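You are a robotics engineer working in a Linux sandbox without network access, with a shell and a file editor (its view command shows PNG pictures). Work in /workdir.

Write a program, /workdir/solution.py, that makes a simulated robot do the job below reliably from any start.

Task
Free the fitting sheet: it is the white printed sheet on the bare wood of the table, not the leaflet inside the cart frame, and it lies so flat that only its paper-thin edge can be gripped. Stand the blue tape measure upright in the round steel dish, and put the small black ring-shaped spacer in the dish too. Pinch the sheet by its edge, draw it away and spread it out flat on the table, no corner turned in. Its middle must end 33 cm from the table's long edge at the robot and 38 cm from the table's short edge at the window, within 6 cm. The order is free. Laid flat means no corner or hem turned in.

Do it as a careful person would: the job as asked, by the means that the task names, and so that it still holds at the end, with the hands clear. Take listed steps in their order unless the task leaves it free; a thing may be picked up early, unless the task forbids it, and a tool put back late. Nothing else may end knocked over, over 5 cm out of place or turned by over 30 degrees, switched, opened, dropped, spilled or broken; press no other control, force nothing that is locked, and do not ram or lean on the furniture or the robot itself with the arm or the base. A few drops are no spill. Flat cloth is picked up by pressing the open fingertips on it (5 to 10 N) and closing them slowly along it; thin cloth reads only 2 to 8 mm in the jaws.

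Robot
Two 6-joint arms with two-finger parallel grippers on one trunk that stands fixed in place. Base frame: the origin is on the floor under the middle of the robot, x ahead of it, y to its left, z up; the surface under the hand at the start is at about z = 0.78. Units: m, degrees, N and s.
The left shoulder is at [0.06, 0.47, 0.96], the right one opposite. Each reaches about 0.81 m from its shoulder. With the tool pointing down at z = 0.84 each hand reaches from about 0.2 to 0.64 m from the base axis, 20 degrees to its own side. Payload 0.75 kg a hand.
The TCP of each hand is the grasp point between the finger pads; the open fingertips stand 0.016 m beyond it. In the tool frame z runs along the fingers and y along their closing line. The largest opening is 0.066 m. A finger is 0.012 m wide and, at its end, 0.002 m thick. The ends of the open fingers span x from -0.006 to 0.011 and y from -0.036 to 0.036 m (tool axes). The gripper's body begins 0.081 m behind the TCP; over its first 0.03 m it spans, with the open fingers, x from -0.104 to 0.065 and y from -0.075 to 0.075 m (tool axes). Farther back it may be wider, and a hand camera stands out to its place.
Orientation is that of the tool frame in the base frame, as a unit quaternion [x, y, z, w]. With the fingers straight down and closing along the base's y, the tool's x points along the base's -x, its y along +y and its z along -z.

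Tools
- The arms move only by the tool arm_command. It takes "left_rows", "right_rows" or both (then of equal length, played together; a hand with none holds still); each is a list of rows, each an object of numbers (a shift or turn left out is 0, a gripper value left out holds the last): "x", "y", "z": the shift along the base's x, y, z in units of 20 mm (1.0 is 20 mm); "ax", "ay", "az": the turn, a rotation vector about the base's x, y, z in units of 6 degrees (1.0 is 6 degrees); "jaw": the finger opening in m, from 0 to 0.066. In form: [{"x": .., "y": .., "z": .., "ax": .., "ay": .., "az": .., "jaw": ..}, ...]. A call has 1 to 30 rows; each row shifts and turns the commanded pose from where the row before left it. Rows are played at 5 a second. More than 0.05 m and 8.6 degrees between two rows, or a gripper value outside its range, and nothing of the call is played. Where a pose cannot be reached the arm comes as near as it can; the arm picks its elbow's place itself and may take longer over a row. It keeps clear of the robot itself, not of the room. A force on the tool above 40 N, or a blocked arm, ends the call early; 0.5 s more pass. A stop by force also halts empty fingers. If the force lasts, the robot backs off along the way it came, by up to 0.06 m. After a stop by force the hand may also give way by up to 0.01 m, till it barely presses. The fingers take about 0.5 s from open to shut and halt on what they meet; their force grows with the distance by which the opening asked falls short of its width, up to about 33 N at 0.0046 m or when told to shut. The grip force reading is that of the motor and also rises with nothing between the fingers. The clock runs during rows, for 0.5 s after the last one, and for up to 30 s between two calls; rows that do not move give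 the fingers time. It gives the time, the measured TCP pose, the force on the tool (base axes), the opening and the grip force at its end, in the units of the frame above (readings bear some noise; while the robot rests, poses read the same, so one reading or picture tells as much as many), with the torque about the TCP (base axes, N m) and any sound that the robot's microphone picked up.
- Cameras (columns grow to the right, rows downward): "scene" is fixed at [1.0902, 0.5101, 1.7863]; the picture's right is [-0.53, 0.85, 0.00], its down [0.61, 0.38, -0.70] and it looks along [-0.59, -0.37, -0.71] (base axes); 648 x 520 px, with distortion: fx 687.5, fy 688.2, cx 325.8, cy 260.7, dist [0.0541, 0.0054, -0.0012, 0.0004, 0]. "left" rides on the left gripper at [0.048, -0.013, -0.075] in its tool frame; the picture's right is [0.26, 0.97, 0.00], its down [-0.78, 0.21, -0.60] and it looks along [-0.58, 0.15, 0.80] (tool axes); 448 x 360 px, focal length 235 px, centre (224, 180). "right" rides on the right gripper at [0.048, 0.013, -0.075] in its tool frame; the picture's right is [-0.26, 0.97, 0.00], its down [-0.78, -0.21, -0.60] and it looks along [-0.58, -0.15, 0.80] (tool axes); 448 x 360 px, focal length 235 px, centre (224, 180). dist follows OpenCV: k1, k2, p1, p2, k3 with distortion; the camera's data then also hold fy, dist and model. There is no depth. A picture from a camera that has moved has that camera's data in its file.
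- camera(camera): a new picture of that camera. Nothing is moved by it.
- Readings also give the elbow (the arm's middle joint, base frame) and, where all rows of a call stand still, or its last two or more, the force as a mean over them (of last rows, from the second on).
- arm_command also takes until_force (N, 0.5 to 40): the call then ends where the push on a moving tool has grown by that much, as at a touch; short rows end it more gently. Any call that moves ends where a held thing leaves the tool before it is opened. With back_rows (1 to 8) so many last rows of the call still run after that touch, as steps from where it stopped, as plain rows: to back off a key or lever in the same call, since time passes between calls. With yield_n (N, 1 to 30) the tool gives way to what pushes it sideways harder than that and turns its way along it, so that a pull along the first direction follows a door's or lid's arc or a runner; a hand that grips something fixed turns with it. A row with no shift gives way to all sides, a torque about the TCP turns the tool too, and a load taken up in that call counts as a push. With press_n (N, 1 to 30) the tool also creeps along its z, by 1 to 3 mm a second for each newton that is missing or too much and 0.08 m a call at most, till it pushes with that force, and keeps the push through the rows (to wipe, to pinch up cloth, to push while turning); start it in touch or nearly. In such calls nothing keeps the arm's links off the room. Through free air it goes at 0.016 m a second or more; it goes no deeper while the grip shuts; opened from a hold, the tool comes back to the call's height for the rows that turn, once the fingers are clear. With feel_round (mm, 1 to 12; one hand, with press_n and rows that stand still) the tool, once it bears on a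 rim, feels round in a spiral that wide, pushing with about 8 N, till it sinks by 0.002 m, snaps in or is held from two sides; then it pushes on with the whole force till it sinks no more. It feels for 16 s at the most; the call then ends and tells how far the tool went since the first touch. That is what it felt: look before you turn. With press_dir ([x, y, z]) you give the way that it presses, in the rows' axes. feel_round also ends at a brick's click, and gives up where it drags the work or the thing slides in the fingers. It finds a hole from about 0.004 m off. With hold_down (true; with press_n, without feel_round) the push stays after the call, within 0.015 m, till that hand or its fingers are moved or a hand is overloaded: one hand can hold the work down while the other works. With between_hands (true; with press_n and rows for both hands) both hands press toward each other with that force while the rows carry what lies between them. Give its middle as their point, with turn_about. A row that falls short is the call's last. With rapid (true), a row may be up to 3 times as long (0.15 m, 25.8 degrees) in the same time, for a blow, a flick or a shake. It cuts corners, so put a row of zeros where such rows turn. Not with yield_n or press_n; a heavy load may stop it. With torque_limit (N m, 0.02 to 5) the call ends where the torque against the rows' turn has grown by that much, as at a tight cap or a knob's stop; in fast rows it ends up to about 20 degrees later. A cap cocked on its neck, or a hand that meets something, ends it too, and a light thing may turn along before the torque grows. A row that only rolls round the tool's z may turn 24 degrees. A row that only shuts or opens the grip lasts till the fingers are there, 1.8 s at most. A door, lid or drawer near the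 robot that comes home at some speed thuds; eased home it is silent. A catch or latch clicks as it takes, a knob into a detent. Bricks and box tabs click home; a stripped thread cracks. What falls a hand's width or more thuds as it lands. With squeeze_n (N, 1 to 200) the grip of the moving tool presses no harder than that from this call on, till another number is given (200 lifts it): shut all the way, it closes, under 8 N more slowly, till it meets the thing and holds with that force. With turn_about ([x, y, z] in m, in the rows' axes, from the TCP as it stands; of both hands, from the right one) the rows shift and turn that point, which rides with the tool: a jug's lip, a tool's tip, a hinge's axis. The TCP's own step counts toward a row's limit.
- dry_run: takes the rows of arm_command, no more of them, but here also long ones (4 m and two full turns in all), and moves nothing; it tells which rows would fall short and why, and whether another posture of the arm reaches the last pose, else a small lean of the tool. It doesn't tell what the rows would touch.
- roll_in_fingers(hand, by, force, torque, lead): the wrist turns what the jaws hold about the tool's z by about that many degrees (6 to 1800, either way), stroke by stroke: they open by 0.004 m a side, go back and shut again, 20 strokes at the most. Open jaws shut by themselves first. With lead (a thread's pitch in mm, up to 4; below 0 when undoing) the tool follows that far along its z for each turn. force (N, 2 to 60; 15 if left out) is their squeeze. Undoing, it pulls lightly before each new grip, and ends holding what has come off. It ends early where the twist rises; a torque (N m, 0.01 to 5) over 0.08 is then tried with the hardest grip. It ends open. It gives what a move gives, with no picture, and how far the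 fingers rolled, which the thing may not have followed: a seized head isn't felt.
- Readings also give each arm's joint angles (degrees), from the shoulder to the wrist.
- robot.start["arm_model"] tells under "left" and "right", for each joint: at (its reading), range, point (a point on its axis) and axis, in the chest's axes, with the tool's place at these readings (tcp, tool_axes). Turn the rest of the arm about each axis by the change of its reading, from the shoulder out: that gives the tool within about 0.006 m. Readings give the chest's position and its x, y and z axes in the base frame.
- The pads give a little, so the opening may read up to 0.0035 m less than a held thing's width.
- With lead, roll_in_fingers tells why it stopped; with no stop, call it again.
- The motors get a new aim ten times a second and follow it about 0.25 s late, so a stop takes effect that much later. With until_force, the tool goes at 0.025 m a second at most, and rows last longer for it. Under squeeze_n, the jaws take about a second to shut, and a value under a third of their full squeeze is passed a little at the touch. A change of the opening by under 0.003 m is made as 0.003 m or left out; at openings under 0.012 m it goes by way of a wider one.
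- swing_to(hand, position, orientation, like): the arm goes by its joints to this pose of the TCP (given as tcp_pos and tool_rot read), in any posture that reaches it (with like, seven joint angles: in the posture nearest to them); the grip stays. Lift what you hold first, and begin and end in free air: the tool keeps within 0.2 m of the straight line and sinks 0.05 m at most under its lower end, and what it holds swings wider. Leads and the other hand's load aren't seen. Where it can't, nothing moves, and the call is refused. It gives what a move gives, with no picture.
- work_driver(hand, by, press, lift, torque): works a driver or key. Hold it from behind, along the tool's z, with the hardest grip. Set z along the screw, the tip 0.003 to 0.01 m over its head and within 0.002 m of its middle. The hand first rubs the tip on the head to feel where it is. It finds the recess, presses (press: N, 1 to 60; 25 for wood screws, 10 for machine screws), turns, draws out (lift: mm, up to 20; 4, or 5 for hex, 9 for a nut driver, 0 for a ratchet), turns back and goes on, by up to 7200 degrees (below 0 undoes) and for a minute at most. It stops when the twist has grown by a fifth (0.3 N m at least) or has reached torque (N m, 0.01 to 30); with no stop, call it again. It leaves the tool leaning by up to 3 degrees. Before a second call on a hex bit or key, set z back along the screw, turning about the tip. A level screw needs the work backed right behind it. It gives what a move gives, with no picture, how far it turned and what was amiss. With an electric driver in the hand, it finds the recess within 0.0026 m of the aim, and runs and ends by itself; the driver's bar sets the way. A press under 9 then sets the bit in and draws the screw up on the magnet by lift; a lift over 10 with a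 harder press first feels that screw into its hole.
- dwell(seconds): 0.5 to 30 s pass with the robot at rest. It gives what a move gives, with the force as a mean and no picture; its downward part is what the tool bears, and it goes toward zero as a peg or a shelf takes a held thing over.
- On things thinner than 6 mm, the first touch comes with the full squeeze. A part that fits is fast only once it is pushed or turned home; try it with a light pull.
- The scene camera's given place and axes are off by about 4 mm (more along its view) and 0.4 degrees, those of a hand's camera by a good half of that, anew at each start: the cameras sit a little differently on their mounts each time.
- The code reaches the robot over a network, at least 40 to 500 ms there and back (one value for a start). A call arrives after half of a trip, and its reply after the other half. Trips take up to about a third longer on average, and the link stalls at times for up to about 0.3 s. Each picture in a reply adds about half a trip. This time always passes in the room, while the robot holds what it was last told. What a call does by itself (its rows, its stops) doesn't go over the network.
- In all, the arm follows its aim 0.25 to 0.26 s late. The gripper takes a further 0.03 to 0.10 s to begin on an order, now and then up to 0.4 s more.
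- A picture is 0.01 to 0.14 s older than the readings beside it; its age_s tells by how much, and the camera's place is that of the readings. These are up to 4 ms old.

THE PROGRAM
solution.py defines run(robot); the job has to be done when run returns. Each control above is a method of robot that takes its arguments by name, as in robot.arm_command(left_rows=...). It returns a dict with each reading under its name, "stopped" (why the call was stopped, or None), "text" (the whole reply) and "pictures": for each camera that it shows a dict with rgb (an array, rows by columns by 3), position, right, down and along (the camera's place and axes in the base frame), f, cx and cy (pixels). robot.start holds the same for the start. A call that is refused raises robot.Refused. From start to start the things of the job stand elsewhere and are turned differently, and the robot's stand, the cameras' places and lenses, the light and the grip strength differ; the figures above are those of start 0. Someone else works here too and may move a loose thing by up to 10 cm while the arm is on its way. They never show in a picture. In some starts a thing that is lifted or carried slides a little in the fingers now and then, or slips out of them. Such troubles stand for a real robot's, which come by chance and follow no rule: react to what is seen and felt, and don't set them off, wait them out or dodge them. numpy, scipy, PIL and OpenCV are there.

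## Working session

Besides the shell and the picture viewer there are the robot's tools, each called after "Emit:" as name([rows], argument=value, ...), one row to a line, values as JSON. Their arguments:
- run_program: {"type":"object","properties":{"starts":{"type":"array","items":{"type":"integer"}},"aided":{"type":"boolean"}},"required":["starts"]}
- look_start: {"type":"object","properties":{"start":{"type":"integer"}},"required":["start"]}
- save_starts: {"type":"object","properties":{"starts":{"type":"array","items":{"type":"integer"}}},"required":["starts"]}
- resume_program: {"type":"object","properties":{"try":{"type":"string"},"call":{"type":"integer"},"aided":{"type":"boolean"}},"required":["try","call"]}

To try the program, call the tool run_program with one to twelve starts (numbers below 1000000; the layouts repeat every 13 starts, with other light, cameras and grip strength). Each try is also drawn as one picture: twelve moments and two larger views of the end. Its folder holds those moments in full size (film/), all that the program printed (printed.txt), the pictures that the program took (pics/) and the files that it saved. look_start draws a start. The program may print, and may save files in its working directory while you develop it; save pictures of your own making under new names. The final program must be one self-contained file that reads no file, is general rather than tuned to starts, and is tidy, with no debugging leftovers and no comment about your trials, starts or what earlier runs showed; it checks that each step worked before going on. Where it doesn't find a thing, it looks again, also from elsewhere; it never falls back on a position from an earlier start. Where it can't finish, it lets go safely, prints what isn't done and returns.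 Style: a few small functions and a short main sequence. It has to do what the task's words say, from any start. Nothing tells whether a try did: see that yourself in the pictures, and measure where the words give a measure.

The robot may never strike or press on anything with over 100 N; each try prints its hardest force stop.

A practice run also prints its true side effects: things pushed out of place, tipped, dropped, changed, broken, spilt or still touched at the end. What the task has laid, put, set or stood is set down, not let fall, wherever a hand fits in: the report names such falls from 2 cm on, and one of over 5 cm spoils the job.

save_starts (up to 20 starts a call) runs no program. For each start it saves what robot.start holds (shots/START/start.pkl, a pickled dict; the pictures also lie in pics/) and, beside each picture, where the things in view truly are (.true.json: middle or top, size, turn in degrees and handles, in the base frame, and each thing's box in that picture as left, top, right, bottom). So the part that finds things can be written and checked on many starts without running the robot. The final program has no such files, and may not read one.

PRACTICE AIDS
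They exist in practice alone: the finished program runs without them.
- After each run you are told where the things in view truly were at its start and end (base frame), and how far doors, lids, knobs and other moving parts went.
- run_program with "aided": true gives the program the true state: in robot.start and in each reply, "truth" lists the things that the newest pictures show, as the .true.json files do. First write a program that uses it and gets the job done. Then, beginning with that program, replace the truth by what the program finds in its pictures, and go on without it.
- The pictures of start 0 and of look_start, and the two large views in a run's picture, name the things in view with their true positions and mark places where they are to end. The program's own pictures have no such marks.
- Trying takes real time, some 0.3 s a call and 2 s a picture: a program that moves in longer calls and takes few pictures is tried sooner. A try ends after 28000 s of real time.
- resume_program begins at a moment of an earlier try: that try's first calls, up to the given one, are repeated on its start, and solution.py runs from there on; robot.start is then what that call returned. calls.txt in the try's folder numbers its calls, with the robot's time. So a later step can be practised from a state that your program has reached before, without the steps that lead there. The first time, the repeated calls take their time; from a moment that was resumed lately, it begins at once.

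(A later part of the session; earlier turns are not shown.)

```bash
cd /workdir && cat dev/main.py | sed -n 1,420p
```

```text
"""Puts the tape measure and the spacer in the dish, then draws the fitting sheet to its place.

Things are found by matching their outlines in the pictures: roughly with the fixed camera, and
exactly with the camera of the hand that is about to touch them. Units: m and degrees, base frame.
"""
from collections import namedtuple

import cv2
import numpy as np
from scipy.spatial.transform import Rotation

TABLE, DISH_FLOOR, DISH_RIM = 0.78, 0.802, 0.83
SHEET_HALF = np.array([0.108, 0.142])
GOAL = np.array([0.33, -0.38, 0.0])  # the sheet's middle, from the table's corner at the robot and the window
TOLERANCE = 0.06
SHORT_OF_GOAL = np.array([-0.039, 0.01, 0.0])  # keeps the sheet off the cart parts and the cardboard
OVERHANG, SHEET_DRAG_RADIUS = 0.029, 0.096
PAD_MIDDLE, PAPER_IN_JAWS, DRAW_HEIGHT = 0.005, 0.0005, 0.048
SCOOP_LEAN, SCOOP_ROLL, DRAW_ROLL = -12.0, -40.0, -46.0
OPEN, REACH = 0.066, 0.565
SURE = 0.655  # the least score of a close look that a grasp may follow
UP = np.array([0.0, 0.0, 1.0])
DOWN = Rotation.from_quat([0, 1, 0, 0])
LOWER_TIP = np.array([0.0, 0.032, 0.016])  # of the hand that scoops up the sheet's corner, in its own frame
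FINGER = np.array([(0.012, -0.001, 0.018), (-0.002, -0.001, 0.018), (0.011, 0.005, 0.017), (0.02, -0.001, -0.05),
                   (-0.028, -0.001, -0.05), (0.028, 0.04, -0.04), (-0.02, 0.05, -0.05)])


# Geometry

def wrap(angle, period=360.0):
    return (angle + period / 2) % period - period / 2


def unit(heading):
    return np.array([np.cos(np.radians(heading)), np.sin(np.radians(heading)), 0.0])


def bearing(vector):
    return np.degrees(np.arctan2(vector[1], vector[0]))


def turned(points, yaw):
    return Rotation.from_euler("z", yaw, degrees=True).apply(points)


def at_height(point, z):
    return np.array([point[0], point[1], z])


def apart(a, b):
    return np.linalg.norm((a - b)[..., :2], axis=-1)


def normalised(vectors):
    return vectors / (np.linalg.norm(vectors, axis=-1, keepdims=True) + 1e-12)


def grid(centre, reach, step):
    counts = np.ceil(np.broadcast_to(reach, 2) / step - 1e-6)
    x, y = np.meshgrid(*(np.arange(-n, n + 1) * step for n in counts))
    return centre + np.stack([x.ravel(), y.ravel(), 0 * x.ravel()], 1)


def attitude(angles):
    """Tool orientation for (heading, forward lean, roll), counted from straight down."""
    return Rotation.from_euler("ZYX", np.multiply(angles, [1, -1, 1]), degrees=True) * DOWN


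# What things look like

# A part is a run of edges across which a mix of the log colours (cue) is higher inside than outside:
# the silhouette of a "solid", the same of either sign ("edge"), an open "line", or a line on a "face".
Part = namedtuple("Part", "points cue count kind")
# A shape is sought in steps of place and turn and must score enough. Its height may seem off by slack,
# as a hand's camera is not quite where it is read to be. A blue one is sought only round the bluest spots.
Shape = namedtuple("Shape", "parts step turn enough slack blue", defaults=[0.0, False])
Match = namedtuple("Match", "pos yaw score")
Thing = namedtuple("Thing", "name far close in_dish width height grip_height clearance hover dish_offset dish_heading")
LIGHT, BLUE, STEEL, PAPER, WOOD = np.array([(1 / 3, 1 / 3, 1 / 3, 0), (-2.5, -1, 3.5, 0), (-2, 0, 2, 0),
                                            (-0.5, 0, 1.5, 1), (2, 0, -1.5, 0)])


def ring(radius, z):
    return np.array([radius * unit(a) + z * UP for a in range(0, 360, 15)])


def flat(*corners):
    return np.array([(x, y, 0.0) for x, y in corners])


def upright_arc(radius, y, z, angles):
    return np.array([(radius * c, y, z + radius * s) for c, s, _ in map(unit, angles)])


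CASE = np.vstack([upright_arc(0.036, y, 0.03, range(0, 181, 15)) for y in (-0.014, 0.014)]
                 + [upright_arc(0.0278, y, 0.0342, range(0, 360, 15)) for y in (-0.016, 0.016)]
                 + [flat(*((x, y) for x in (-0.036, 0.036) for y in (-0.014, 0.014)))])
PANELS = [Part(upright_arc(0.0278, 0.016 * side, 0.0342, middle + side * np.linspace(60, -60, 7)), BLUE, 14, "face")
          for side in (-1, 1) for middle in (0, 180)]
BUTTON = Part(np.array([(0.027 + 0.0065 * c, 0.005 * s, 0.058 - 0.0063 * c)
                        for c, s, _ in map(unit, range(0, 361, 30))]), BLUE, 12, "face")
TUBE = np.vstack([ring(0.0116, 0), ring(0.0116, 0.022)])
DARK_TUBE = [Part(TUBE, -LIGHT, 24, "solid"), Part(ring(0.008, 0.022), -LIGHT, 8, "solid")]
SHEET = Shape([Part(flat(*(SHEET_HALF * [[1, 1], [-1, 1], [-1, -1], [1, -1]])), PAPER, 60, "solid")], 0.012, 5, 0.55)
SHEET_CORNER = Shape([Part(flat((0.055, 0), (0, 0), (0, -0.055)), PAPER, 40, "line")], 0.005, 7, 0.5)
SHEET_CORNER_CLOSE = SHEET_CORNER._replace(enough=0.75)
TABLE_CORNER = Shape([Part(flat((0.15, 0), (0, 0), (0, -0.22)), WOOD, 60, "line")], 0.008, 4, 0.6)
DISH = Shape([Part(ring(0.074, 0.05), STEEL, 64, "solid"), Part(ring(0.074, 0.05), 2 * LIGHT, 32, "edge")],
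             0.005, 360, 0.45)
DISH_CLOSE = DISH._replace(slack=0.01)
TAPE_ON_ITS_SIDE = Shape([Part(ring(0.0278, 0.032), BLUE, 28, "solid")], 0.004, 360, 0.8)
TAPE = Thing("tape measure",
             far=Shape([Part(CASE, -LIGHT, 24, "solid"), Part(CASE, LIGHT, 24, "edge"), *PANELS, BUTTON],
                       0.005, 15, 0.4, blue=True),
             close=Shape([Part(CASE, LIGHT, 48, "edge"), *PANELS, BUTTON], 0.005, 15, 0.6, slack=0.016),
             in_dish=Shape(PANELS, 0.004, 12, 0.6),
             width=0.032, height=0.067, grip_height=0.042, clearance=0.032, hover=0.075,
             dish_offset=0.012, dish_heading=90)
SPACER = Thing("spacer",
               far=Shape(DARK_TUBE, 0.004, 360, 0.7),
               close=Shape(DARK_TUBE, 0.004, 360, 0.62, slack=0.016),
               in_dish=Shape([Part(TUBE, 2 * LIGHT, 20, "edge"), Part(ring(0.007, 0.022), -2 * LIGHT, 20, "solid")],
                             0.003, 360, 0.65),
               width=0.023, height=0.022, grip_height=0.028, clearance=0.02, hover=0.05,
               dish_offset=-0.033, dish_heading=0)


# Seeing

class View:
    """A picture together with its camera and the solids that hide parts of it."""

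    def __init__(self, picture, hiding=()):
        self.picture = picture
        self.eye = np.array(picture["position"])
        self.axes = np.array([picture[k] for k in ("right", "down", "along")])
        self.free = np.ones(picture["rgb"].shape[:2], np.float32)
        for solid in hiding:
            cv2.fillConvexPoly(self.free, cv2.convexHull(np.int32(np.stack(self.project(solid), -1))), 0)

    def project(self, points):
        x, y, depth = np.moveaxis((points - self.eye) @ self.axes.T, -1, 0)
        depth = np.maximum(depth, 0.005)
        x, y = np.clip(x / depth, -5, 5), np.clip(y / depth, -5, 5)
        k1, k2 = self.picture.get("dist", (0, 0))[:2]
        r2 = np.minimum(x * x + y * y, 1)
        gain, f = 1 + k1 * r2 + k2 * r2 * r2, self.picture["f"]
        return f * x * gain + self.picture["cx"], self.picture.get("fy", f) * y * gain + self.picture["cy"]

    def layers(self, sigma):
        """Blurred log colours and a fourth layer that spreads the highlights; NaN where something is in the way."""
        rgb = np.float32(self.picture["rgb"])
        layers = np.dstack([np.log(rgb + 8), -np.log(np.minimum(262 - rgb[..., 2], 50))])
        return np.where(self.free[..., None], cv2.GaussianBlur(layers, (0, 0), sigma), np.float32("nan"))

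    def sample(self, layers, points):
        u, v = self.project(points)
        return cv2.remap(layers, np.float32(u), np.float32(v), cv2.INTER_LINEAR, borderValue=[np.nan] * 4)

    def blueness(self, places):
        """The strongest blue that shows where a tape measure at each of the places would."""
        blue = np.log(cv2.GaussianBlur(np.float32(self.picture["rgb"]), (0, 0), 1) + 40) @ np.float32(BLUE[:3])
        size = int(0.08 * self.picture["f"] / np.linalg.norm(places.mean(0) - self.eye)) | 1
        spread = cv2.dilate(blue.clip(0) * self.free, np.ones((size, size), np.uint8))
        return np.nan_to_num(self.sample(spread, places[:, None] + UP * TAPE.height / 2)[:, 0])


def outline(shape, yaw, eye):
    """Probe points on the shape's edges as seen from eye: places, outward normals, cues, unsigned flags, weights."""
    rows = []
    for part in shape.parts:
        path, weight = turned(part.points, yaw), 1.0
        look = normalised(path.mean(0) - eye)
        across = normalised(np.cross(look, [0.31, 0.47, 0.83]))
        seen = (path - eye) @ np.array([across, np.cross(across, look)]).T / ((path - eye) @ look)[:, None]
        if part.kind == "face":
            weight = np.clip(-2 * normalised(np.cross(*np.diff(path[:3], axis=0))) @ look - 0.3, 1e-3, 1)
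        if part.kind in ("solid", "edge"):
            hull = cv2.convexHull(np.float32(seen), returnPoints=False)[:, 0]
            path, seen = path[np.r_[hull, hull[0]]], seen[np.r_[hull, hull[0]]]
            seen = seen @ np.linalg.cholesky(np.linalg.inv(np.cov(seen.T)))
        lengths = np.linalg.norm(np.diff(seen, axis=0), axis=1) + 1e-9
        ends = np.cumsum(lengths)
        along = (np.arange(part.count) + 0.5) / part.count * ends[-1]
        side = np.searchsorted(ends, along)
        sides = path[side + 1] - path[side]
        points = path[side + 1] - sides * ((ends[side] - along) / lengths[side])[:, None]
        extra = np.tile([*part.cue, part.kind == "edge", weight], (part.count, 1))
        rows.append(np.hstack([points, normalised(np.cross(points - eye, sides)), extra]))
    return np.split(np.vstack(rows), [3, 6, 10, 11], axis=1)


def agreement(view, layers, shape, places, yaw, gap):
    """How well the picture shows the shape's edges at each of the places (at most 1)."""
    points, normals, cues, unsigned, weights = outline(shape, yaw, view.eye - places.mean(0))
    inner, outer = (view.sample(layers, places[:, None] + points + normals * g) for g in (-gap, gap))
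    contrast = ((inner - outer) * cues).sum(-1)
    seen = np.isfinite(contrast) * weights[:, 0]
    contrast = np.nan_to_num(np.where(unsigned[:, 0] > 0, np.abs(contrast), contrast))
    return (seen * contrast / (np.abs(contrast) + 0.2)).sum(1) / (0.7 * seen.sum(1) + 0.3 * weights.sum())


def coarse_peaks(view, shape, places, yaws, distance):
    layers = view.layers(max(0.35 * shape.step * view.picture["f"] / distance, 0.6))
    scores = np.zeros((len(places), len(yaws)))
    tiles = np.unique(np.round((places - places.mean(0)) / (0.25 * distance)), axis=0, return_inverse=True)[1].ravel()
    for tile in range(tiles.max() + 1):
        for k, yaw in enumerate(yaws):
            scores[tiles == tile, k] = agreement(view, layers, shape, places[tiles == tile], yaw, shape.step)
    peaks = []
    for index in np.argsort(-scores.ravel())[:400]:
        place, yaw = places[index // len(yaws)], yaws[index % len(yaws)]
        if all(apart(place, p.pos) > 2.5 * shape.step or abs(yaw - p.yaw) > 1.5 * shape.turn for p in peaks):
            peaks.append(Match(place, yaw, 0))
    return peaks[:10]


def best_match(view, shape, places, yaws):
    """A coarse sweep over the places and yaws, then ever finer steps round its peaks."""
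    distance = np.linalg.norm(places.mean(0) - view.eye)
    pixel = distance / view.picture["f"]
    peaks = coarse_peaks(view, shape, places, yaws, distance)
    step, turn = shape.step, shape.turn
    while step > 0.0004:
        step, turn = step / 2, turn / 2
        gap = max(1.5 * step, 1.8 * pixel, shape.step / 3)
        layers = view.layers(0.35 * gap / pixel)
        for k, peak in enumerate(peaks):
            near = grid(peak.pos, 2 * step, step)
            if shape.slack:
                near = np.vstack([near + normalised(peak.pos - view.eye) * n * 4 * step for n in (0, -1, 1)])
                near = near[abs(near[:, 2] - places[0, 2]) < shape.slack]
            turns = peak.yaw + turn * (np.arange(-1, 2) if shape.turn < 360 else np.zeros(1))
            scores = np.array([agreement(view, layers, shape, near, yaw, gap) for yaw in turns])
            row, column = np.unravel_index(scores.argmax(), scores.shape)
            peaks[k] = Match(near[column], turns[row], scores.max())
        peaks = sorted(peaks, key=lambda p: -p.score)[:max(len(peaks) // 2, 1)]
    return peaks[0]


def search(view, shape, centre, reach, yaw=0.0, swing=180.0, avoid=()):
    """The shape within reach of centre and swing of yaw, outside the (place, radius) discs to avoid, or None."""
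    places = grid(centre, reach, shape.step)
    for place, radius in avoid:
        places = places[apart(places, place) > radius]
    if shape.blue:
        blueness = view.blueness(places)
        places = places[blueness >= 0.75 * blueness.max()]
    steps = swing // shape.turn
    match = best_match(view, shape, places, yaw + shape.turn * np.arange(-steps, steps + 1))
    return match if match.score > shape.enough else None


# Moving

class Arm:
    def __init__(self, robot, side, readings):
        self.robot, self.side, self.readings = robot, side, readings
        sign = 1 if side == "left" else -1
        self.shoulder = np.array([0.06, 0.47 * sign, 0.96])
        self.rest = np.array([0.16, 0.19 * sign, 1.05]), (-70.0 * sign, 0, 0)
        self.ahead = -45.0 * sign
        self.home = [readings[side + key] for key in ("_tcp_pos", "_tool_rot", "_joint angles")]
        self.shut = False

    @property
    def pos(self):
        return np.array(self.readings[self.side + "_tcp_pos"])

    @property
    def rotation(self):
        return Rotation.from_quat(self.readings[self.side + "_tool_rot"])

    @property
    def angles(self):
        return self.unwound((self.rotation * DOWN.inv()).as_euler("ZYX", degrees=True) * [1, -1, 1])

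    @property
    def width(self):
        return self.readings[self.side + "_grip_width"]

    @property
    def holding(self):
        return self.shut and self.width > 0.012

    def unwound(self, angles):
        return np.array([self.ahead + wrap(angles[0] - self.ahead), angles[1], angles[2]])

    def reaches(self, pos, angles, limit=REACH):
        return np.linalg.norm(pos - 0.2 * attitude(angles).apply(UP) - self.shoulder) < limit

    def view(self):
        hiding = [self.pos + self.rotation.apply((FINGER + [0, self.width / 2, 0]) * [1, side, 1]) for side in (1, -1)]
        return View(self.robot.camera(camera=self.side)["pictures"][self.side], hiding)

    def play(self, rows, **options):
        self.shut = next((row["jaw"] == 0 for row in reversed(rows) if "jaw" in row), self.shut)
        self.readings.update(self.robot.arm_command(**{self.side + "_rows": rows}, **options))
        return self.readings["stopped"]

    def rows(self, poses):
        """The rows that lead through the poses, each given as x, y, z, heading, lean and roll."""
        path = np.vstack([np.r_[self.pos, self.angles], poses])
        turns = (attitude(path[1:, 3:]) * attitude(path[:-1, 3:]).inv()).as_rotvec(degrees=True)
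        steps = np.hstack([np.diff(path[:, :3], axis=0) / 0.02, turns / 6])
        return [dict(zip(("x", "y", "z", "ax", "ay", "az"), map(float, step))) for step in steps]

    def can_pass(self, poses):
        return "fall short" not in self.robot.dry_run(**{self.side + "_rows": self.rows(poses)})["text"]

    def glide(self, pos, angles, step):
        start, end = np.r_[self.pos, self.angles], np.r_[pos, self.unwound(angles)]
        count = max(np.linalg.norm(pos - self.pos) / step, np.linalg.norm(end[3:] - start[3:]) / 7)
        return self.play(self.rows(np.linspace(start, end, int(np.clip(np.ceil(count), 1, 30)) + 1)[1:]))

    def move(self, pos, angles=None, step=0.03, within=0.004, tries=4):
        """Goes to the pose, and again while the soft joints leave the hand off it; False if it was stopped."""
        angles = self.unwound(self.angles if angles is None else angles)
        for _ in range(tries):
            if np.linalg.norm(pos - self.pos) < within and np.abs(angles - self.angles).max() < 500 * within:
                break
            if self.glide(pos, angles, step):
                return False
        return True

    def jaw(self, width):
        self.play([{"jaw": width}, {}])

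    def press(self, newtons):
        """Creeps straight down till the hand, or what it holds, bears on something."""
        for _ in range(6):
            before = self.pos[2]
            if self.play([{"x": 0.0}] * 10, press_n=newtons, press_dir=[0, 0, -1]) or before - self.pos[2] < 0.003:
                break

    def rise(self):
        if self.pos[2] < TABLE + 0.13:
            self.move(at_height(self.pos, TABLE + 0.15), within=0.015)

    def cross(self, pos, angles, within):
        """Moves through free air; an arm that its posture holds back unwinds to the first one and tries again."""
        self.rise()
        self.move(pos, angles, step=0.04, within=within)
        if np.linalg.norm(pos - self.pos) > 0.06:
            position, orientation, like = self.home
            reply = self.robot.swing_to(hand=self.side, position=position, orientation=orientation, like=like)
            self.readings.update(reply)
            self.move(pos, angles, step=0.04, within=within)

    def travel(self, pos, angles):
        self.cross(at_height(pos, max(pos[2], TABLE + 0.15)), angles, 0.02)
        self.move(pos, angles)

    def release(self, width=OPEN):
        self.jaw(width)
        self.move(self.pos - 0.06 * self.rotation.apply(UP), step=0.015, within=0.015, tries=2)

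    def park(self):
        if np.linalg.norm(self.pos - self.rest[0]) > 0.04:
            self.cross(*self.rest, 0.03)


class Job:
    """The two arms, and where the sheet, the dish and the table's corner at the robot and the window were last seen."""

    def __init__(self, robot):
        self.robot = robot
        readings = dict(robot.start)
        self.arms = self.right, self.left = Arm(robot, "right", readings), Arm(robot, "left", readings)
        self.sheet = self.dish = self.corner = None

    def view(self):
        return View(self.robot.camera(camera="scene")["pictures"]["scene"])

    def other(self, arm):
        return self.left if arm is self.right else self.right

    def park(self):
        for arm in self.arms:
            arm.park()

    def look_around(self, centre):
        """Ever more pictures of a place: from the fixed camera, then from either hand."""
        self.park()
        yield self.view()
        for arm in sorted(self.arms, key=lambda a: apart(a.shoulder, centre)):
            heading = bearing(centre - arm.shoulder)
            for back in (0.12, 0.02, 0.22):
                pose = at_height(centre - unit(heading) * back, TABLE + 0.22), (heading, 0, 0)
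                if arm.reaches(*pose):
                    self.other(arm).park()
                    arm.jaw(OPEN)
                    arm.travel(*pose)
                    yield arm.view()

    def find(self, shape, centre, reach, **limits):
        matches = (search(view, shape, centre, reach, **limits) for view in self.look_around(centre))
        return next(filter(None, matches), None)


# The tape measure and the spacer

def sight(job, thing, margin=0.015, wrong=()):
    """Where the thing seems to stand, on the sheet or within margin of it, save at places that have proved wrong."""
    avoid = [(job.dish.pos, 0.085)] + [(place, 0.025) for place in wrong]
    return job.find(thing.far, job.sheet.pos, SHEET_HALF + margin, avoid=avoid)


def grip_pose(arm, thing, match, lean, near=None):
    """The pose that holds the thing; the tape measure is taken by its flat sides, with the heading next to near."""
    heading = bearing(match.pos - arm.shoulder) if near is None else near
    if thing is TAPE:
        heading += wrap(match.yaw - heading, 180)
    return match.pos + UP * thing.grip_height - unit(heading) * 0.002, np.array([heading, lean, 0])


def choose_grip(job, thing, match):
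    """An arm and a lean that reach the thing; by preference the right arm, as only that one reaches the dish."""
    grips = [(job.right, 20), (job.right, 30), (job.left, 20), (job.left, 30), (job.left, 40), (job.right, 40)]
```

```bash
cd /workdir && cat dev/main.py | sed -n 420,860p
```

```text
    grips = [(job.right, 20), (job.right, 30), (job.left, 20), (job.left, 30), (job.left, 40), (job.right, 40)]
    return next(((arm, lean) for arm, lean in grips if arm.reaches(*grip_pose(arm, thing, match, lean))), None)


def hover(arm, thing, match, lean, swerve):
    """Brings the open hand over the thing till its own camera agrees on where it stands."""
    radial = bearing(match.pos - arm.shoulder)
    near = radial + swerve
    arm.jaw(OPEN)
    for _ in range(5):
        pos, angles = grip_pose(arm, thing, match, lean, near)
        near = radial + (angles[0] - radial) / 3  # favours this heading over the opposite one from now on
        if not arm.reaches(pos, angles, REACH + 0.03):
            return None
        arm.travel(pos - attitude(angles).apply(UP) * thing.hover - unit(angles[0]) * thing.hover / 4, angles)
        before, match = match, search(arm.view(), thing.close, at_height(match.pos, TABLE), 0.05)
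        if not match:
            return None
        if apart(match.pos, before.pos) < 0.012 and abs(wrap(match.yaw - before.yaw, 180)) < 10:
            return match if match.score > SURE else None
    return None


def grasp(arm, thing, match, lean):
    """Closes in on the thing, looking again at each step, and shuts the fingers on it."""
    heading = arm.angles[0]
    for gap in thing.hover * np.array([0.7, 0.3, 0]):
        pos, angles = grip_pose(arm, thing, match, lean, near=heading)
        if not arm.move(pos - attitude(angles).apply(UP) * gap, angles, step=0.01, within=0.003, tries=2):
            return False
        if gap:
            match = search(arm.view(), thing.close, match.pos, 0.01, match.yaw, 0) or match
    arm.jaw(0.0)
    return arm.holding and abs(arm.width - thing.width) < 0.008


def carry(arm, pos, angles):
    """Moves in short legs, and tells whether the thing is still in the fingers."""
    start, end = np.r_[arm.pos, arm.angles], np.r_[pos, arm.unwound(angles)]
    legs = int(np.ceil(max(apart(start, end) / 0.1, abs(end[3] - start[3]) / 60, 1)))
    for pose in np.linspace(start, end, legs + 1)[1:]:
        if arm.holding:
            arm.move(pose[:3], pose[3:], step=0.02, within=0.006, tries=3)
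    return arm.holding


def carry_low(arm, thing, pos, angles, others):
    """Lifts the thing no higher than the others in its way demand, and carries it to above pos."""
    way = np.linspace(arm.pos, pos, 20)
    highest = max([0.01] + [other.height for other, place in others if apart(way, place).min() < 0.07])
    z = arm.pos[2] + highest + thing.clearance
    return carry(arm, at_height(arm.pos, z), arm.angles) and carry(arm, at_height(pos, z), angles)


def set_down(arm, thing, pos, angles):
    """Feels for the ground over the last stretch, since the thing may have slid in the fingers."""
    if arm.holding:
        arm.move(pos + UP * thing.clearance, angles, step=0.01, within=0.003)
    if arm.holding:
        arm.press(4)
    return arm.holding


def pass_on(job, arm, thing, lean, others):
    """Stands the held thing on a free spot of the sheet near the right arm."""
    def merit(spot):
        room = min([0.075] + [apart(spot, place) for _, place in others])
        return arm.reaches(*pose_at(spot)) + room - 0.1 * apart(spot, job.right.shoulder)

    def pose_at(spot):
        return grip_pose(arm, thing, Match(spot, bearing(spot - job.right.shoulder), 0), lean)

    pos, angles = pose_at(max(grid(job.sheet.pos, SHEET_HALF - [0.06, 0.045], 0.01), key=merit))
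    pos[2] = arm.pos[2]
    if carry_low(arm, thing, pos, angles, others):
        set_down(arm, thing, pos, angles)


def place_in_dish(dish, thing):
    return dish.pos + [thing.dish_offset, 0, DISH_FLOOR - TABLE]


def drift_at_dish(job, thing):
    """Where the right hand, turned as it will set the thing down, sees the dish, less where the fixed camera does."""
    arm, heading = job.right, thing.dish_heading
    arm.jaw(OPEN)
    arm.travel(at_height(job.dish.pos - unit(heading) * 0.06, TABLE + 0.135), (heading, 20, 0))
    close = search(arm.view(), DISH_CLOSE, job.dish.pos, 0.04)
    far = search(job.view(), DISH, job.dish.pos, 0.02)
    return at_height(close.pos - far.pos, 0) if close and far else np.zeros(3)


def put_in_dish(job, thing, lean, others, drift):
    """Brings the held thing up beside the dish, makes sure that the dish is still there and sets the thing in it."""
    def look_for_place():
        job.dish = search(job.view(), DISH, job.dish.pos, 0.12) or job.dish
        return place_in_dish(job.dish, thing) + drift + UP * grip_height

    arm, angles = job.right, (thing.dish_heading, lean, 0)
    grip_height = arm.pos[2] - TABLE
    high = DISH_RIM + thing.clearance + grip_height
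    spots = at_height(look_for_place(), high) + np.outer([0.175, 0.155, 0.135, 0.115], [0, 1, 0])
    beside = next((spot for spot in spots if arm.reaches(spot, angles, REACH + 0.005)), spots[-1])
    if not carry_low(arm, thing, beside, angles, others):
        return False
    for _ in range(4):
        place = look_for_place()
        if not carry(arm, at_height(arm.pos, high), angles):
            return False
        if not arm.glide(at_height(place, high), angles, 0.022) and apart(arm.pos, place) < 0.018:
            return set_down(arm, thing, place, angles)
    if carry(arm, beside, angles):
        set_down(arm, thing, at_height(beside, TABLE + grip_height), angles)
    return False


def seen_in_dish(job, thing, reach=0.016, swing=24):
    """The thing standing within reach of its place in the dish, as the right hand sees it there, or None."""
    arm = job.right
    arm.jaw(OPEN)
    for heading, back in ((0, 0.025), (25, 0.005)):
        arm.travel(at_height(job.dish.pos - unit(heading) * back, TABLE + 0.155), (heading, 0, 0))
        view = arm.view()
        dish = search(view, DISH_CLOSE, job.dish.pos, 0.04)
        if not dish or thing is TAPE and search(view, TAPE_ON_ITS_SIDE, place_in_dish(dish, thing), 0.05):
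            continue
        match = search(view, thing.in_dish, place_in_dish(dish, thing), reach, thing.dish_heading, swing)
        if match:
            return match._replace(pos=match.pos - dish.pos + job.dish.pos)
    return None


def reseat_tape(job, drift):
    """Takes the tape measure up again if it has slipped into the dish, and sets it down at its place."""
    arm, lean = job.right, 20
    match = seen_in_dish(job, TAPE, reach=0.05, swing=48)
    if not match:
        return False
    match = match._replace(pos=match.pos + drift)
    pos, angles = grip_pose(arm, TAPE, match, lean, near=TAPE.dish_heading)
    arm.travel(pos - attitude(angles).apply(UP) * TAPE.hover, angles)
    if grasp(arm, TAPE, match, lean):
        place = at_height(place_in_dish(job.dish, TAPE) + drift, arm.pos[2])
        if carry(arm, arm.pos + UP * TAPE.clearance, arm.angles):
            set_down(arm, TAPE, place, (TAPE.dish_heading, lean, 0))
    arm.release(TAPE.width + 0.022)
    return True


def approach(job, thing, swerve):
    """Brings a hand over the thing, from the side of swerve: the arm, its lean and the thing as it sees it, or None."""
    wrong = []
    for margin in (0.015, 0.11, 0.18):
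        sighting = sight(job, thing, margin, wrong)
        grip = sighting and choose_grip(job, thing, sighting)
        if grip:
            arm, lean = grip
            job.other(arm).park()
            match = hover(arm, thing, sighting, lean, swerve)
            if match:
                return arm, lean, match
        if sighting:
            wrong.append(sighting.pos)
    return None


def stow(job, thing, waiting):
    """Brings the thing into the dish, starting anew after every mishap."""
    drift = drift_at_dish(job, thing)
    for _ in range(8):
        job.dish = job.find(DISH, job.dish.pos, 0.12) or job.dish
        others = [(other, match.pos) for other in waiting for match in [sight(job, other)] if match]
        found = next(filter(None, (approach(job, thing, swerve) for swerve in (0, 35, -35))), None)
        if not found:
            return
        arm, lean, match = found
        held, placed = grasp(arm, thing, match, lean), False
        if held and arm is job.right and lean <= 30:
            placed = put_in_dish(job, thing, lean, others, drift)
        elif held:
            pass_on(job, arm, thing, lean, others)
        over_dish = apart(arm.pos, job.dish.pos) < 0.12
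        arm.release(thing.width + 0.022)
        if thing is TAPE and held and over_dish and not placed:
            placed = reseat_tape(job, drift)
        if placed and seen_in_dish(job, thing):
            return


# The sheet

def near_corner(sheet):
    """The sheet's corner towards the robot and the window."""
    return sheet.pos + turned([-SHEET_HALF[0], SHEET_HALF[1], 0], sheet.yaw)


def survey(job):
    """Finds the sheet, and measures from its corner to the table's within one picture of the left hand."""
    job.park()
    seen = search(job.view(), SHEET, job.sheet.pos, 0.2, swing=90)
    guess = seen or job.sheet
    middle, heading = (near_corner(guess) + job.corner) / 2, bearing(job.corner - near_corner(guess)) - 90
    job.left.jaw(OPEN)
    for ahead, height in ((0.05, 0.23), (0.02, 0.28), (0.09, 0.28)):
        job.left.travel(middle + unit(heading) * ahead + UP * height, (heading, -20, 0))
        view = job.left.view()
        paper = search(view, SHEET_CORNER, near_corner(guess), 0.06, guess.yaw, 21)
        table = search(view, TABLE_CORNER, job.corner, np.array([0.1, 0.14]), 0, 16)
        if paper and table:
            yaw = paper.yaw - table.yaw
            job.sheet = seen or Match(paper.pos + turned([SHEET_HALF[0], -SHEET_HALF[1], 0], yaw), yaw, 0)
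            job.corner = near_corner(job.sheet) + turned(table.pos - paper.pos, -table.yaw)
            return True
    return False


def drag_stroke(arm, sheet, target, edge):
    """From where to where a fingertip over the table drags the sheet so that it both shifts and turns to the target."""
    spots = grid(np.zeros(3), SHEET_HALF - 0.055, 0.01)
    levers = turned(spots, sheet.yaw)
    starts, ends = sheet.pos + levers, target.pos + turned(spots, target.yaw)
    turns = np.degrees(np.cross(levers, ends - starts)[:, 2] / (SHEET_DRAG_RADIUS ** 2 + (levers ** 2).sum(1)))
    possible = [min(a[0], b[0]) > edge + 0.043 and arm.reaches(a + UP * 0.02, (0, 0, 0)) for a, b in zip(starts, ends)]
    pulling = levers @ normalised(target.pos - sheet.pos)
    best = np.argmax(1000 * np.array(possible) - abs(sheet.yaw + turns - target.yaw) + 30 * pulling)
    return starts[best], ends[best]


def slide_sheet(arm, sheet, target, edge):
    """Presses the shut fingertips on the sheet and slides it to the target."""
    start, end = drag_stroke(arm, sheet, target, edge)
    turn = np.clip(target.yaw - sheet.yaw, -30, 30)
    arm.jaw(0.0)
    arm.travel(start + UP * 0.03, (-90 - turn / 2, 0, 0))
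    arm.press(5)
    end += arm.pos - start
    for _ in range(4):
        rest = np.clip(end - arm.pos, -0.16, 0.16)
        if apart(end, arm.pos) < 0.005:
            break
        count = int(max(np.abs(rest).max() / 0.006, abs(turn) / 2)) + 1
        row = dict(x=float(rest[0] / count / 0.02), y=float(rest[1] / count / 0.02), az=float(turn / count / 6))
        arm.play([row] * count + [{"x": 0.0}], press_n=5)
        turn = 0
    arm.move(at_height(arm.pos, TABLE + 0.06), within=0.01, tries=2)


def bring_to_edge(job):
    """Slides the sheet till its near corner stands out over the table's edge, in line with the goal."""
    for _ in range(8):
        if not survey(job):
            return False
        target = Match(job.corner + [SHEET_HALF[0] - OVERHANG, GOAL[1], 0], 0, 0)
        off = near_corner(job.sheet) - near_corner(target)
        if -0.012 < off[0] < 0.004 and abs(off[1]) < 0.025 and abs(job.sheet.yaw) < 7:
            return True
        if apart(job.sheet.pos, target.pos) < 0.025:  # too short a stroke to steer by, so it takes a run-up
            target = target._replace(pos=target.pos + [0.055, 0, 0])
        slide_sheet(job.left, job.sheet, target, job.corner[0])
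        job.sheet = target
    return False


def off_pad_middle(arm):
    """How far across the lower finger's pad (tool x) the paper's corner rests from its middle."""
    view = View(arm.view().picture)
    across, along = np.meshgrid(np.arange(-0.02, 0.025, 0.0005), np.arange(0.03, -0.02, -0.0005))
    pad = np.stack([across, np.full_like(across, arm.width / 2), along], -1)
    white = view.sample(view.layers(0.7), arm.pos + pad @ arm.rotation.as_matrix().T)[..., :3] @ PAPER[:3]
    seed = white[0].argmax()
    patches = cv2.connectedComponents(np.uint8(white > white[0, seed] - 0.7))[1]
    return across.flat[np.argmax((patches == patches[0, seed]) * (1 + across - along))] - PAD_MIDDLE


def centre_on_pad(arm):
    """Steps sideways till the corner rests on the middle of the pad; False if it is not on the pad at all."""
    for _ in range(3):
        off = off_pad_middle(arm)
        if -0.003 < off < 0.006 or abs(off) > 0.0135:
            break
        arm.glide(arm.pos + arm.rotation.apply([np.clip(off, -0.006, 0.006), 0, 0]), arm.angles, 0.002)
    return abs(off) < 0.0135


def scoop_poses(corner, heading, nearer=0.0):
    """The open hand's way down beside the corner, and then under it with the lower finger."""
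    angles = (heading, SCOOP_LEAN, SCOOP_ROLL)
    tool = attitude(angles)
    tips = [corner + turned([PAD_MIDDLE, gap, 0], heading) + tool.apply(UP) * depth
            for gap, depth in ((0.013, -0.014), (0.018, 0.027), (0.008, 0.027), (-nearer, 0.027))]
    return np.array([np.r_[tip - tool.apply(LOWER_TIP), angles] for tip in tips])


def feel_table(arm, sheet):
    """Touches the sheet with the slanting hand's lower finger, to learn what height this posture reads there."""
    pose = scoop_poses(near_corner(sheet) + turned([0.07, -0.075, 0.025], sheet.yaw), sheet.yaw + 26)[0]
    arm.travel(pose[:3], pose[3:])
    arm.press(3)
    level = (arm.pos + arm.rotation.apply(LOWER_TIP))[2]
    arm.move(at_height(arm.pos, pose[2] + 0.01), pose[3:], step=0.015, within=0.008, tries=2)
    return level


def scoop_corner(arm, sheet, nearer):
    """Brings the lower finger under the overhanging corner, as slantwise as the robot's own stand lets the hand."""
    arm.jaw(2 * LOWER_TIP[1])
    corner = Match(at_height(near_corner(sheet), feel_table(arm, sheet)), sheet.yaw, 0)
    pose = scoop_poses(corner.pos + [0.005, 0, 0.02], sheet.yaw + 24)[0]
    arm.move(pose[:3], pose[3:], step=0.02)
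    for stage in range(4):
        corner = search(arm.view(), SHEET_CORNER_CLOSE, corner.pos, 0.04, corner.yaw, 14)
        if not corner:
            return False
        if stage < 2:
            headings = corner.yaw + np.arange(22, 6, -3)
            passable = (h for h in headings if arm.can_pass(scoop_poses(corner.pos - [0.005, 0, 0], h)))
            heading = next(passable, headings[-1])
        pose = scoop_poses(corner.pos, heading, nearer)[stage]
        arm.move(pose[:3], pose[3:], step=0.008, within=0.0015)
    return np.linalg.norm(arm.pos - pose[:3]) < 0.006


def pinch_corner(arm):
    """Shuts the hand on the corner's two faces, rising so that the paper bends up along the lower finger."""
    up = -attitude((arm.angles[0], SCOOP_LEAN, 0)).apply(UP)
    arm.move(arm.pos + up * 0.004, step=0.002, within=0.0015)  # takes up the joints' friction
    for width, rise in ((0.045, 0.008), (0.028, 0.017), (0.014, 0.012), (0.0, 0.004)):
        widths = np.linspace(arm.width, width, max(int((arm.width - width) / 0.0035), 1) + 1)[1:]
        step = dict(zip("xyz", map(float, up * rise / len(widths) / 0.02)))
        if arm.play([dict(step, jaw=float(w)) for w in widths] + [{}]):
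            arm.jaw(width)
        if width > 0.04 and not centre_on_pad(arm):
            return False
    return arm.width > PAPER_IN_JAWS


def draw_sheet(job, aim):
    """Leads the pinched sheet to the aim, low over the table and square to it, steering by the fixed camera."""
    arm, sheet = job.left, job.sheet
    angles, height = arm.angles, TABLE + DRAW_HEIGHT
    for share in (0.1, 0.25, 0.33, 0.5, 1.0):
        sheet = search(job.view(), SHEET, sheet.pos, 0.06, sheet.yaw, 20) or sheet
        turn = np.clip(-sheet.yaw, -8, 8)
        centre = arm.pos + turned(sheet.pos - arm.pos, turn)
        shift = (aim - centre) * [share, 0.7, 0]
        angles += [turn, 0, max(DRAW_ROLL - angles[2], -6)]
        arm.move(at_height(arm.pos + shift, height), angles, step=0.012, within=0.005, tries=2)
        sheet = Match(at_height(centre + shift, TABLE), sheet.yaw + turn, 0)
        if arm.width < PAPER_IN_JAWS:
            break
    job.sheet = sheet


def let_sheet_go(arm):
    """Opens the hand slowly and draws it off the corner."""
    arm.play([{"jaw": float(w)} for w in np.linspace(0.012, 0.045, 8)] + [{}])
    arm.move(arm.pos + 0.035 * unit(arm.angles[0] + 90) + 0.015 * UP, step=0.006, within=0.008, tries=2)


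def lies_flat(job):
    """Whether all four corners show where those of the spread sheet belong."""
    sheet = job.sheet
    corners = [(sheet.pos + turned([*SHEET_HALF * signs, 0], sheet.yaw), sheet.yaw + 90 * k)
               for k, signs in enumerate(([-1, 1], [-1, -1], [1, -1], [1, 1]))]
    return all(job.find(SHEET_CORNER, pos, 0.005 if sheet.score else 0.04, yaw=yaw, swing=7) for pos, yaw in corners)


def lay_sheet(job):
    """Slides a corner of the sheet over the table's edge, pinches it and draws the sheet to its place."""
    for nearer in (0.0, 0.003, -0.003, 0.006) * 2:
        if not bring_to_edge(job):
            return False
        goal = job.corner + GOAL
        if scoop_corner(job.left, job.sheet, nearer) and pinch_corner(job.left):
            draw_sheet(job, goal + SHORT_OF_GOAL)
        let_sheet_go(job.left)
        job.park()
        job.sheet = search(job.view(), SHEET, job.sheet.pos, 0.15, swing=45) or job.sheet
        if apart(job.sheet.pos, goal) < TOLERANCE - 0.008:
            return lies_flat(job)
    return False


def let_go(arm):
    """Sets down whatever the hand still holds, and takes the hand away."""
    if arm.holding:
        arm.press(4)
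        arm.release()
    arm.park()


def work(job, to_do):
    front = np.array([0.47, 0.0, TABLE])
    job.sheet = job.find(SHEET, front + [0, 0.15, 0], np.array([0.17, 0.25]), swing=30)
    job.dish = job.find(DISH, front - [0, 0.1, 0], np.array([0.2, 0.25]))
    if not (job.sheet and job.dish):
        return
    job.corner = near_corner(job.sheet) + [0, 0.24, 0]
    things = sorted((TAPE, SPACER), key=lambda thing: apart((sight(job, thing) or job.sheet).pos, job.right.shoulder))
    for k, thing in enumerate(things):
        stow(job, thing, waiting=things[k + 1:])
    for thing in things:
        if seen_in_dish(job, thing):
            del to_do[thing.name]
    in_the_way = any(thing.name in to_do and sight(job, thing) for thing in things)
    if not in_the_way and lay_sheet(job):
        del to_do["sheet"]


def run(robot):
    job = Job(robot)
    to_do = {TAPE.name: "standing in the dish", SPACER.name: "in the dish", "sheet": "flat at its place"}
    try:
        work(job, to_do)
    except robot.Refused as refusal:
        print("A move was refused:", refusal)
    for arm in job.arms:
        let_go(arm)
    for name, state in to_do.items():
        print(f"Not done: the {name} is not seen {state}.")
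```

```bash
cd /workdir && cat dev/pics.py; cat dev/build.sh; ls dev; ls; python3 dev/pics.py 107_start3038 | fold -w 200
```

```text
import sys,glob,json,os; sys.path.insert(0,'/workdir/dev')
from lg import *
def load(f):
    p=json.load(open(f[:-3]+'json')); p['rgb']=np.array(Image.open(f).convert('RGB')); return M.View(p)
def files(r): return sorted(glob.glob(f'/workdir/runs/{r}/pics/*.png'))
if __name__=='__main__':
    if len(sys.argv)==2:
        print(' '.join(os.path.basename(f)[:5].replace('_','') for f in files(sys.argv[1])))
    else:
        ims=[]
        for a in sys.argv[2:]:
            r,sel=a.split(':')
            for n in sel.split(','):
                f=[f for f in files(r) if os.path.basename(f).startswith('%03d_'%int(n))][0]; v=load(f); im=render(v,g=.65)
                im=crop(v,im,np.array([.42,.05,.78]),.3,out=(336,270)) if 'scene' in f else cv2.resize(im,(336,270),interpolation=cv2.INTER_AREA)
                ims.append(label(im,r[-4:]+' '+n))
        sheet_of(ims,int(sys.argv[1]))
#!/bin/bash
cd /workdir; cat dev/main.py dev/suffix.py $@ > solution.py; python3 -c "import solution"
__pycache__
aided.py
base.py
build.sh
cv.py
data.py
dr.py
homo.py
lg.py
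lost.py
lv.py
main.py
main_062.py
main_071.py
main_077.py
main_085.py
main_087.py
main_096.py
main_105.py
main_107.py
mont.py
motion.py
over.py
pads.pkl
pics.py
pinch.py
pv.py
pv2.py
queue.txt
r1.py
r2.py
r3.py
r4.py
r5.py
rs.py
sd.py
shapes.py
sight.py
sight2.py
sight_old.py
sl.py
sm.py
st.py
suffix.py
sv.py
sx.py
t1.py
t10.py
t11.py
t12.py
t13.py
t14.py
t15.py
t16.py
t17.py
t18.py
t19.py
t2.py
t20.py
t21.py
t22.py
t23.py
t24.py
t25.py
t26.py
t27.py
t28.py
t29.py
t3.py
t30.py
t31.py
t32.py
t33.py
t34.py
t35.py
t36.py
t37.py
t38.py
t39.py
t4.py
t40.py
t41.py
t42.py
t43.py
t44.py
t45.py
t46.py
t47.py
t48.py
t49.py
t5.py
t50.py
t51.py
t52.py
t53.py
t54.py
t55.py
t56.py
t57.py
t58.py
t59.py
t6.py
t7.py
t8.py
t9.py
tops.py
tr.py
util.py
dev
pics
runs
shots
solution.py
start0
view
000l 000r 000s 004s 005s 006s 007s 012r 013s 015s 016s 017s 023l 026l 028l 048s 049s 050s 056r 059r 061r 065s 072s 092r 097r 098s 100s 101s 106l 109l 112l 137s 138s 143r 147r 150r 154s 160s 165s 173r 
178r 182r 202r 204r 206r 208s 212l 227s 231l 246s 250l 264s 268l 283l 289l 294l 296l 302l 306s 309s 311s 313s 315s 322s 323s 327l 341s 345l 360l 365s 366s 369l 384l 389s 390s 394l 409l 414s 415s 419l 
431s 435l 451s 455l 469l 475s 476s 479l 491s 495l 508s 512l 526l 532s 533s 536l 550s 554l 567s 571l 585l 590s 591s 595l 609l 614s
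```

```bash
cd /workdir && python3 dev/pics.py 4 107_start3038:283,289,294,296,302,306,309,311,313,315,322,327,341,345,360,365
```

```text
(no output)
```

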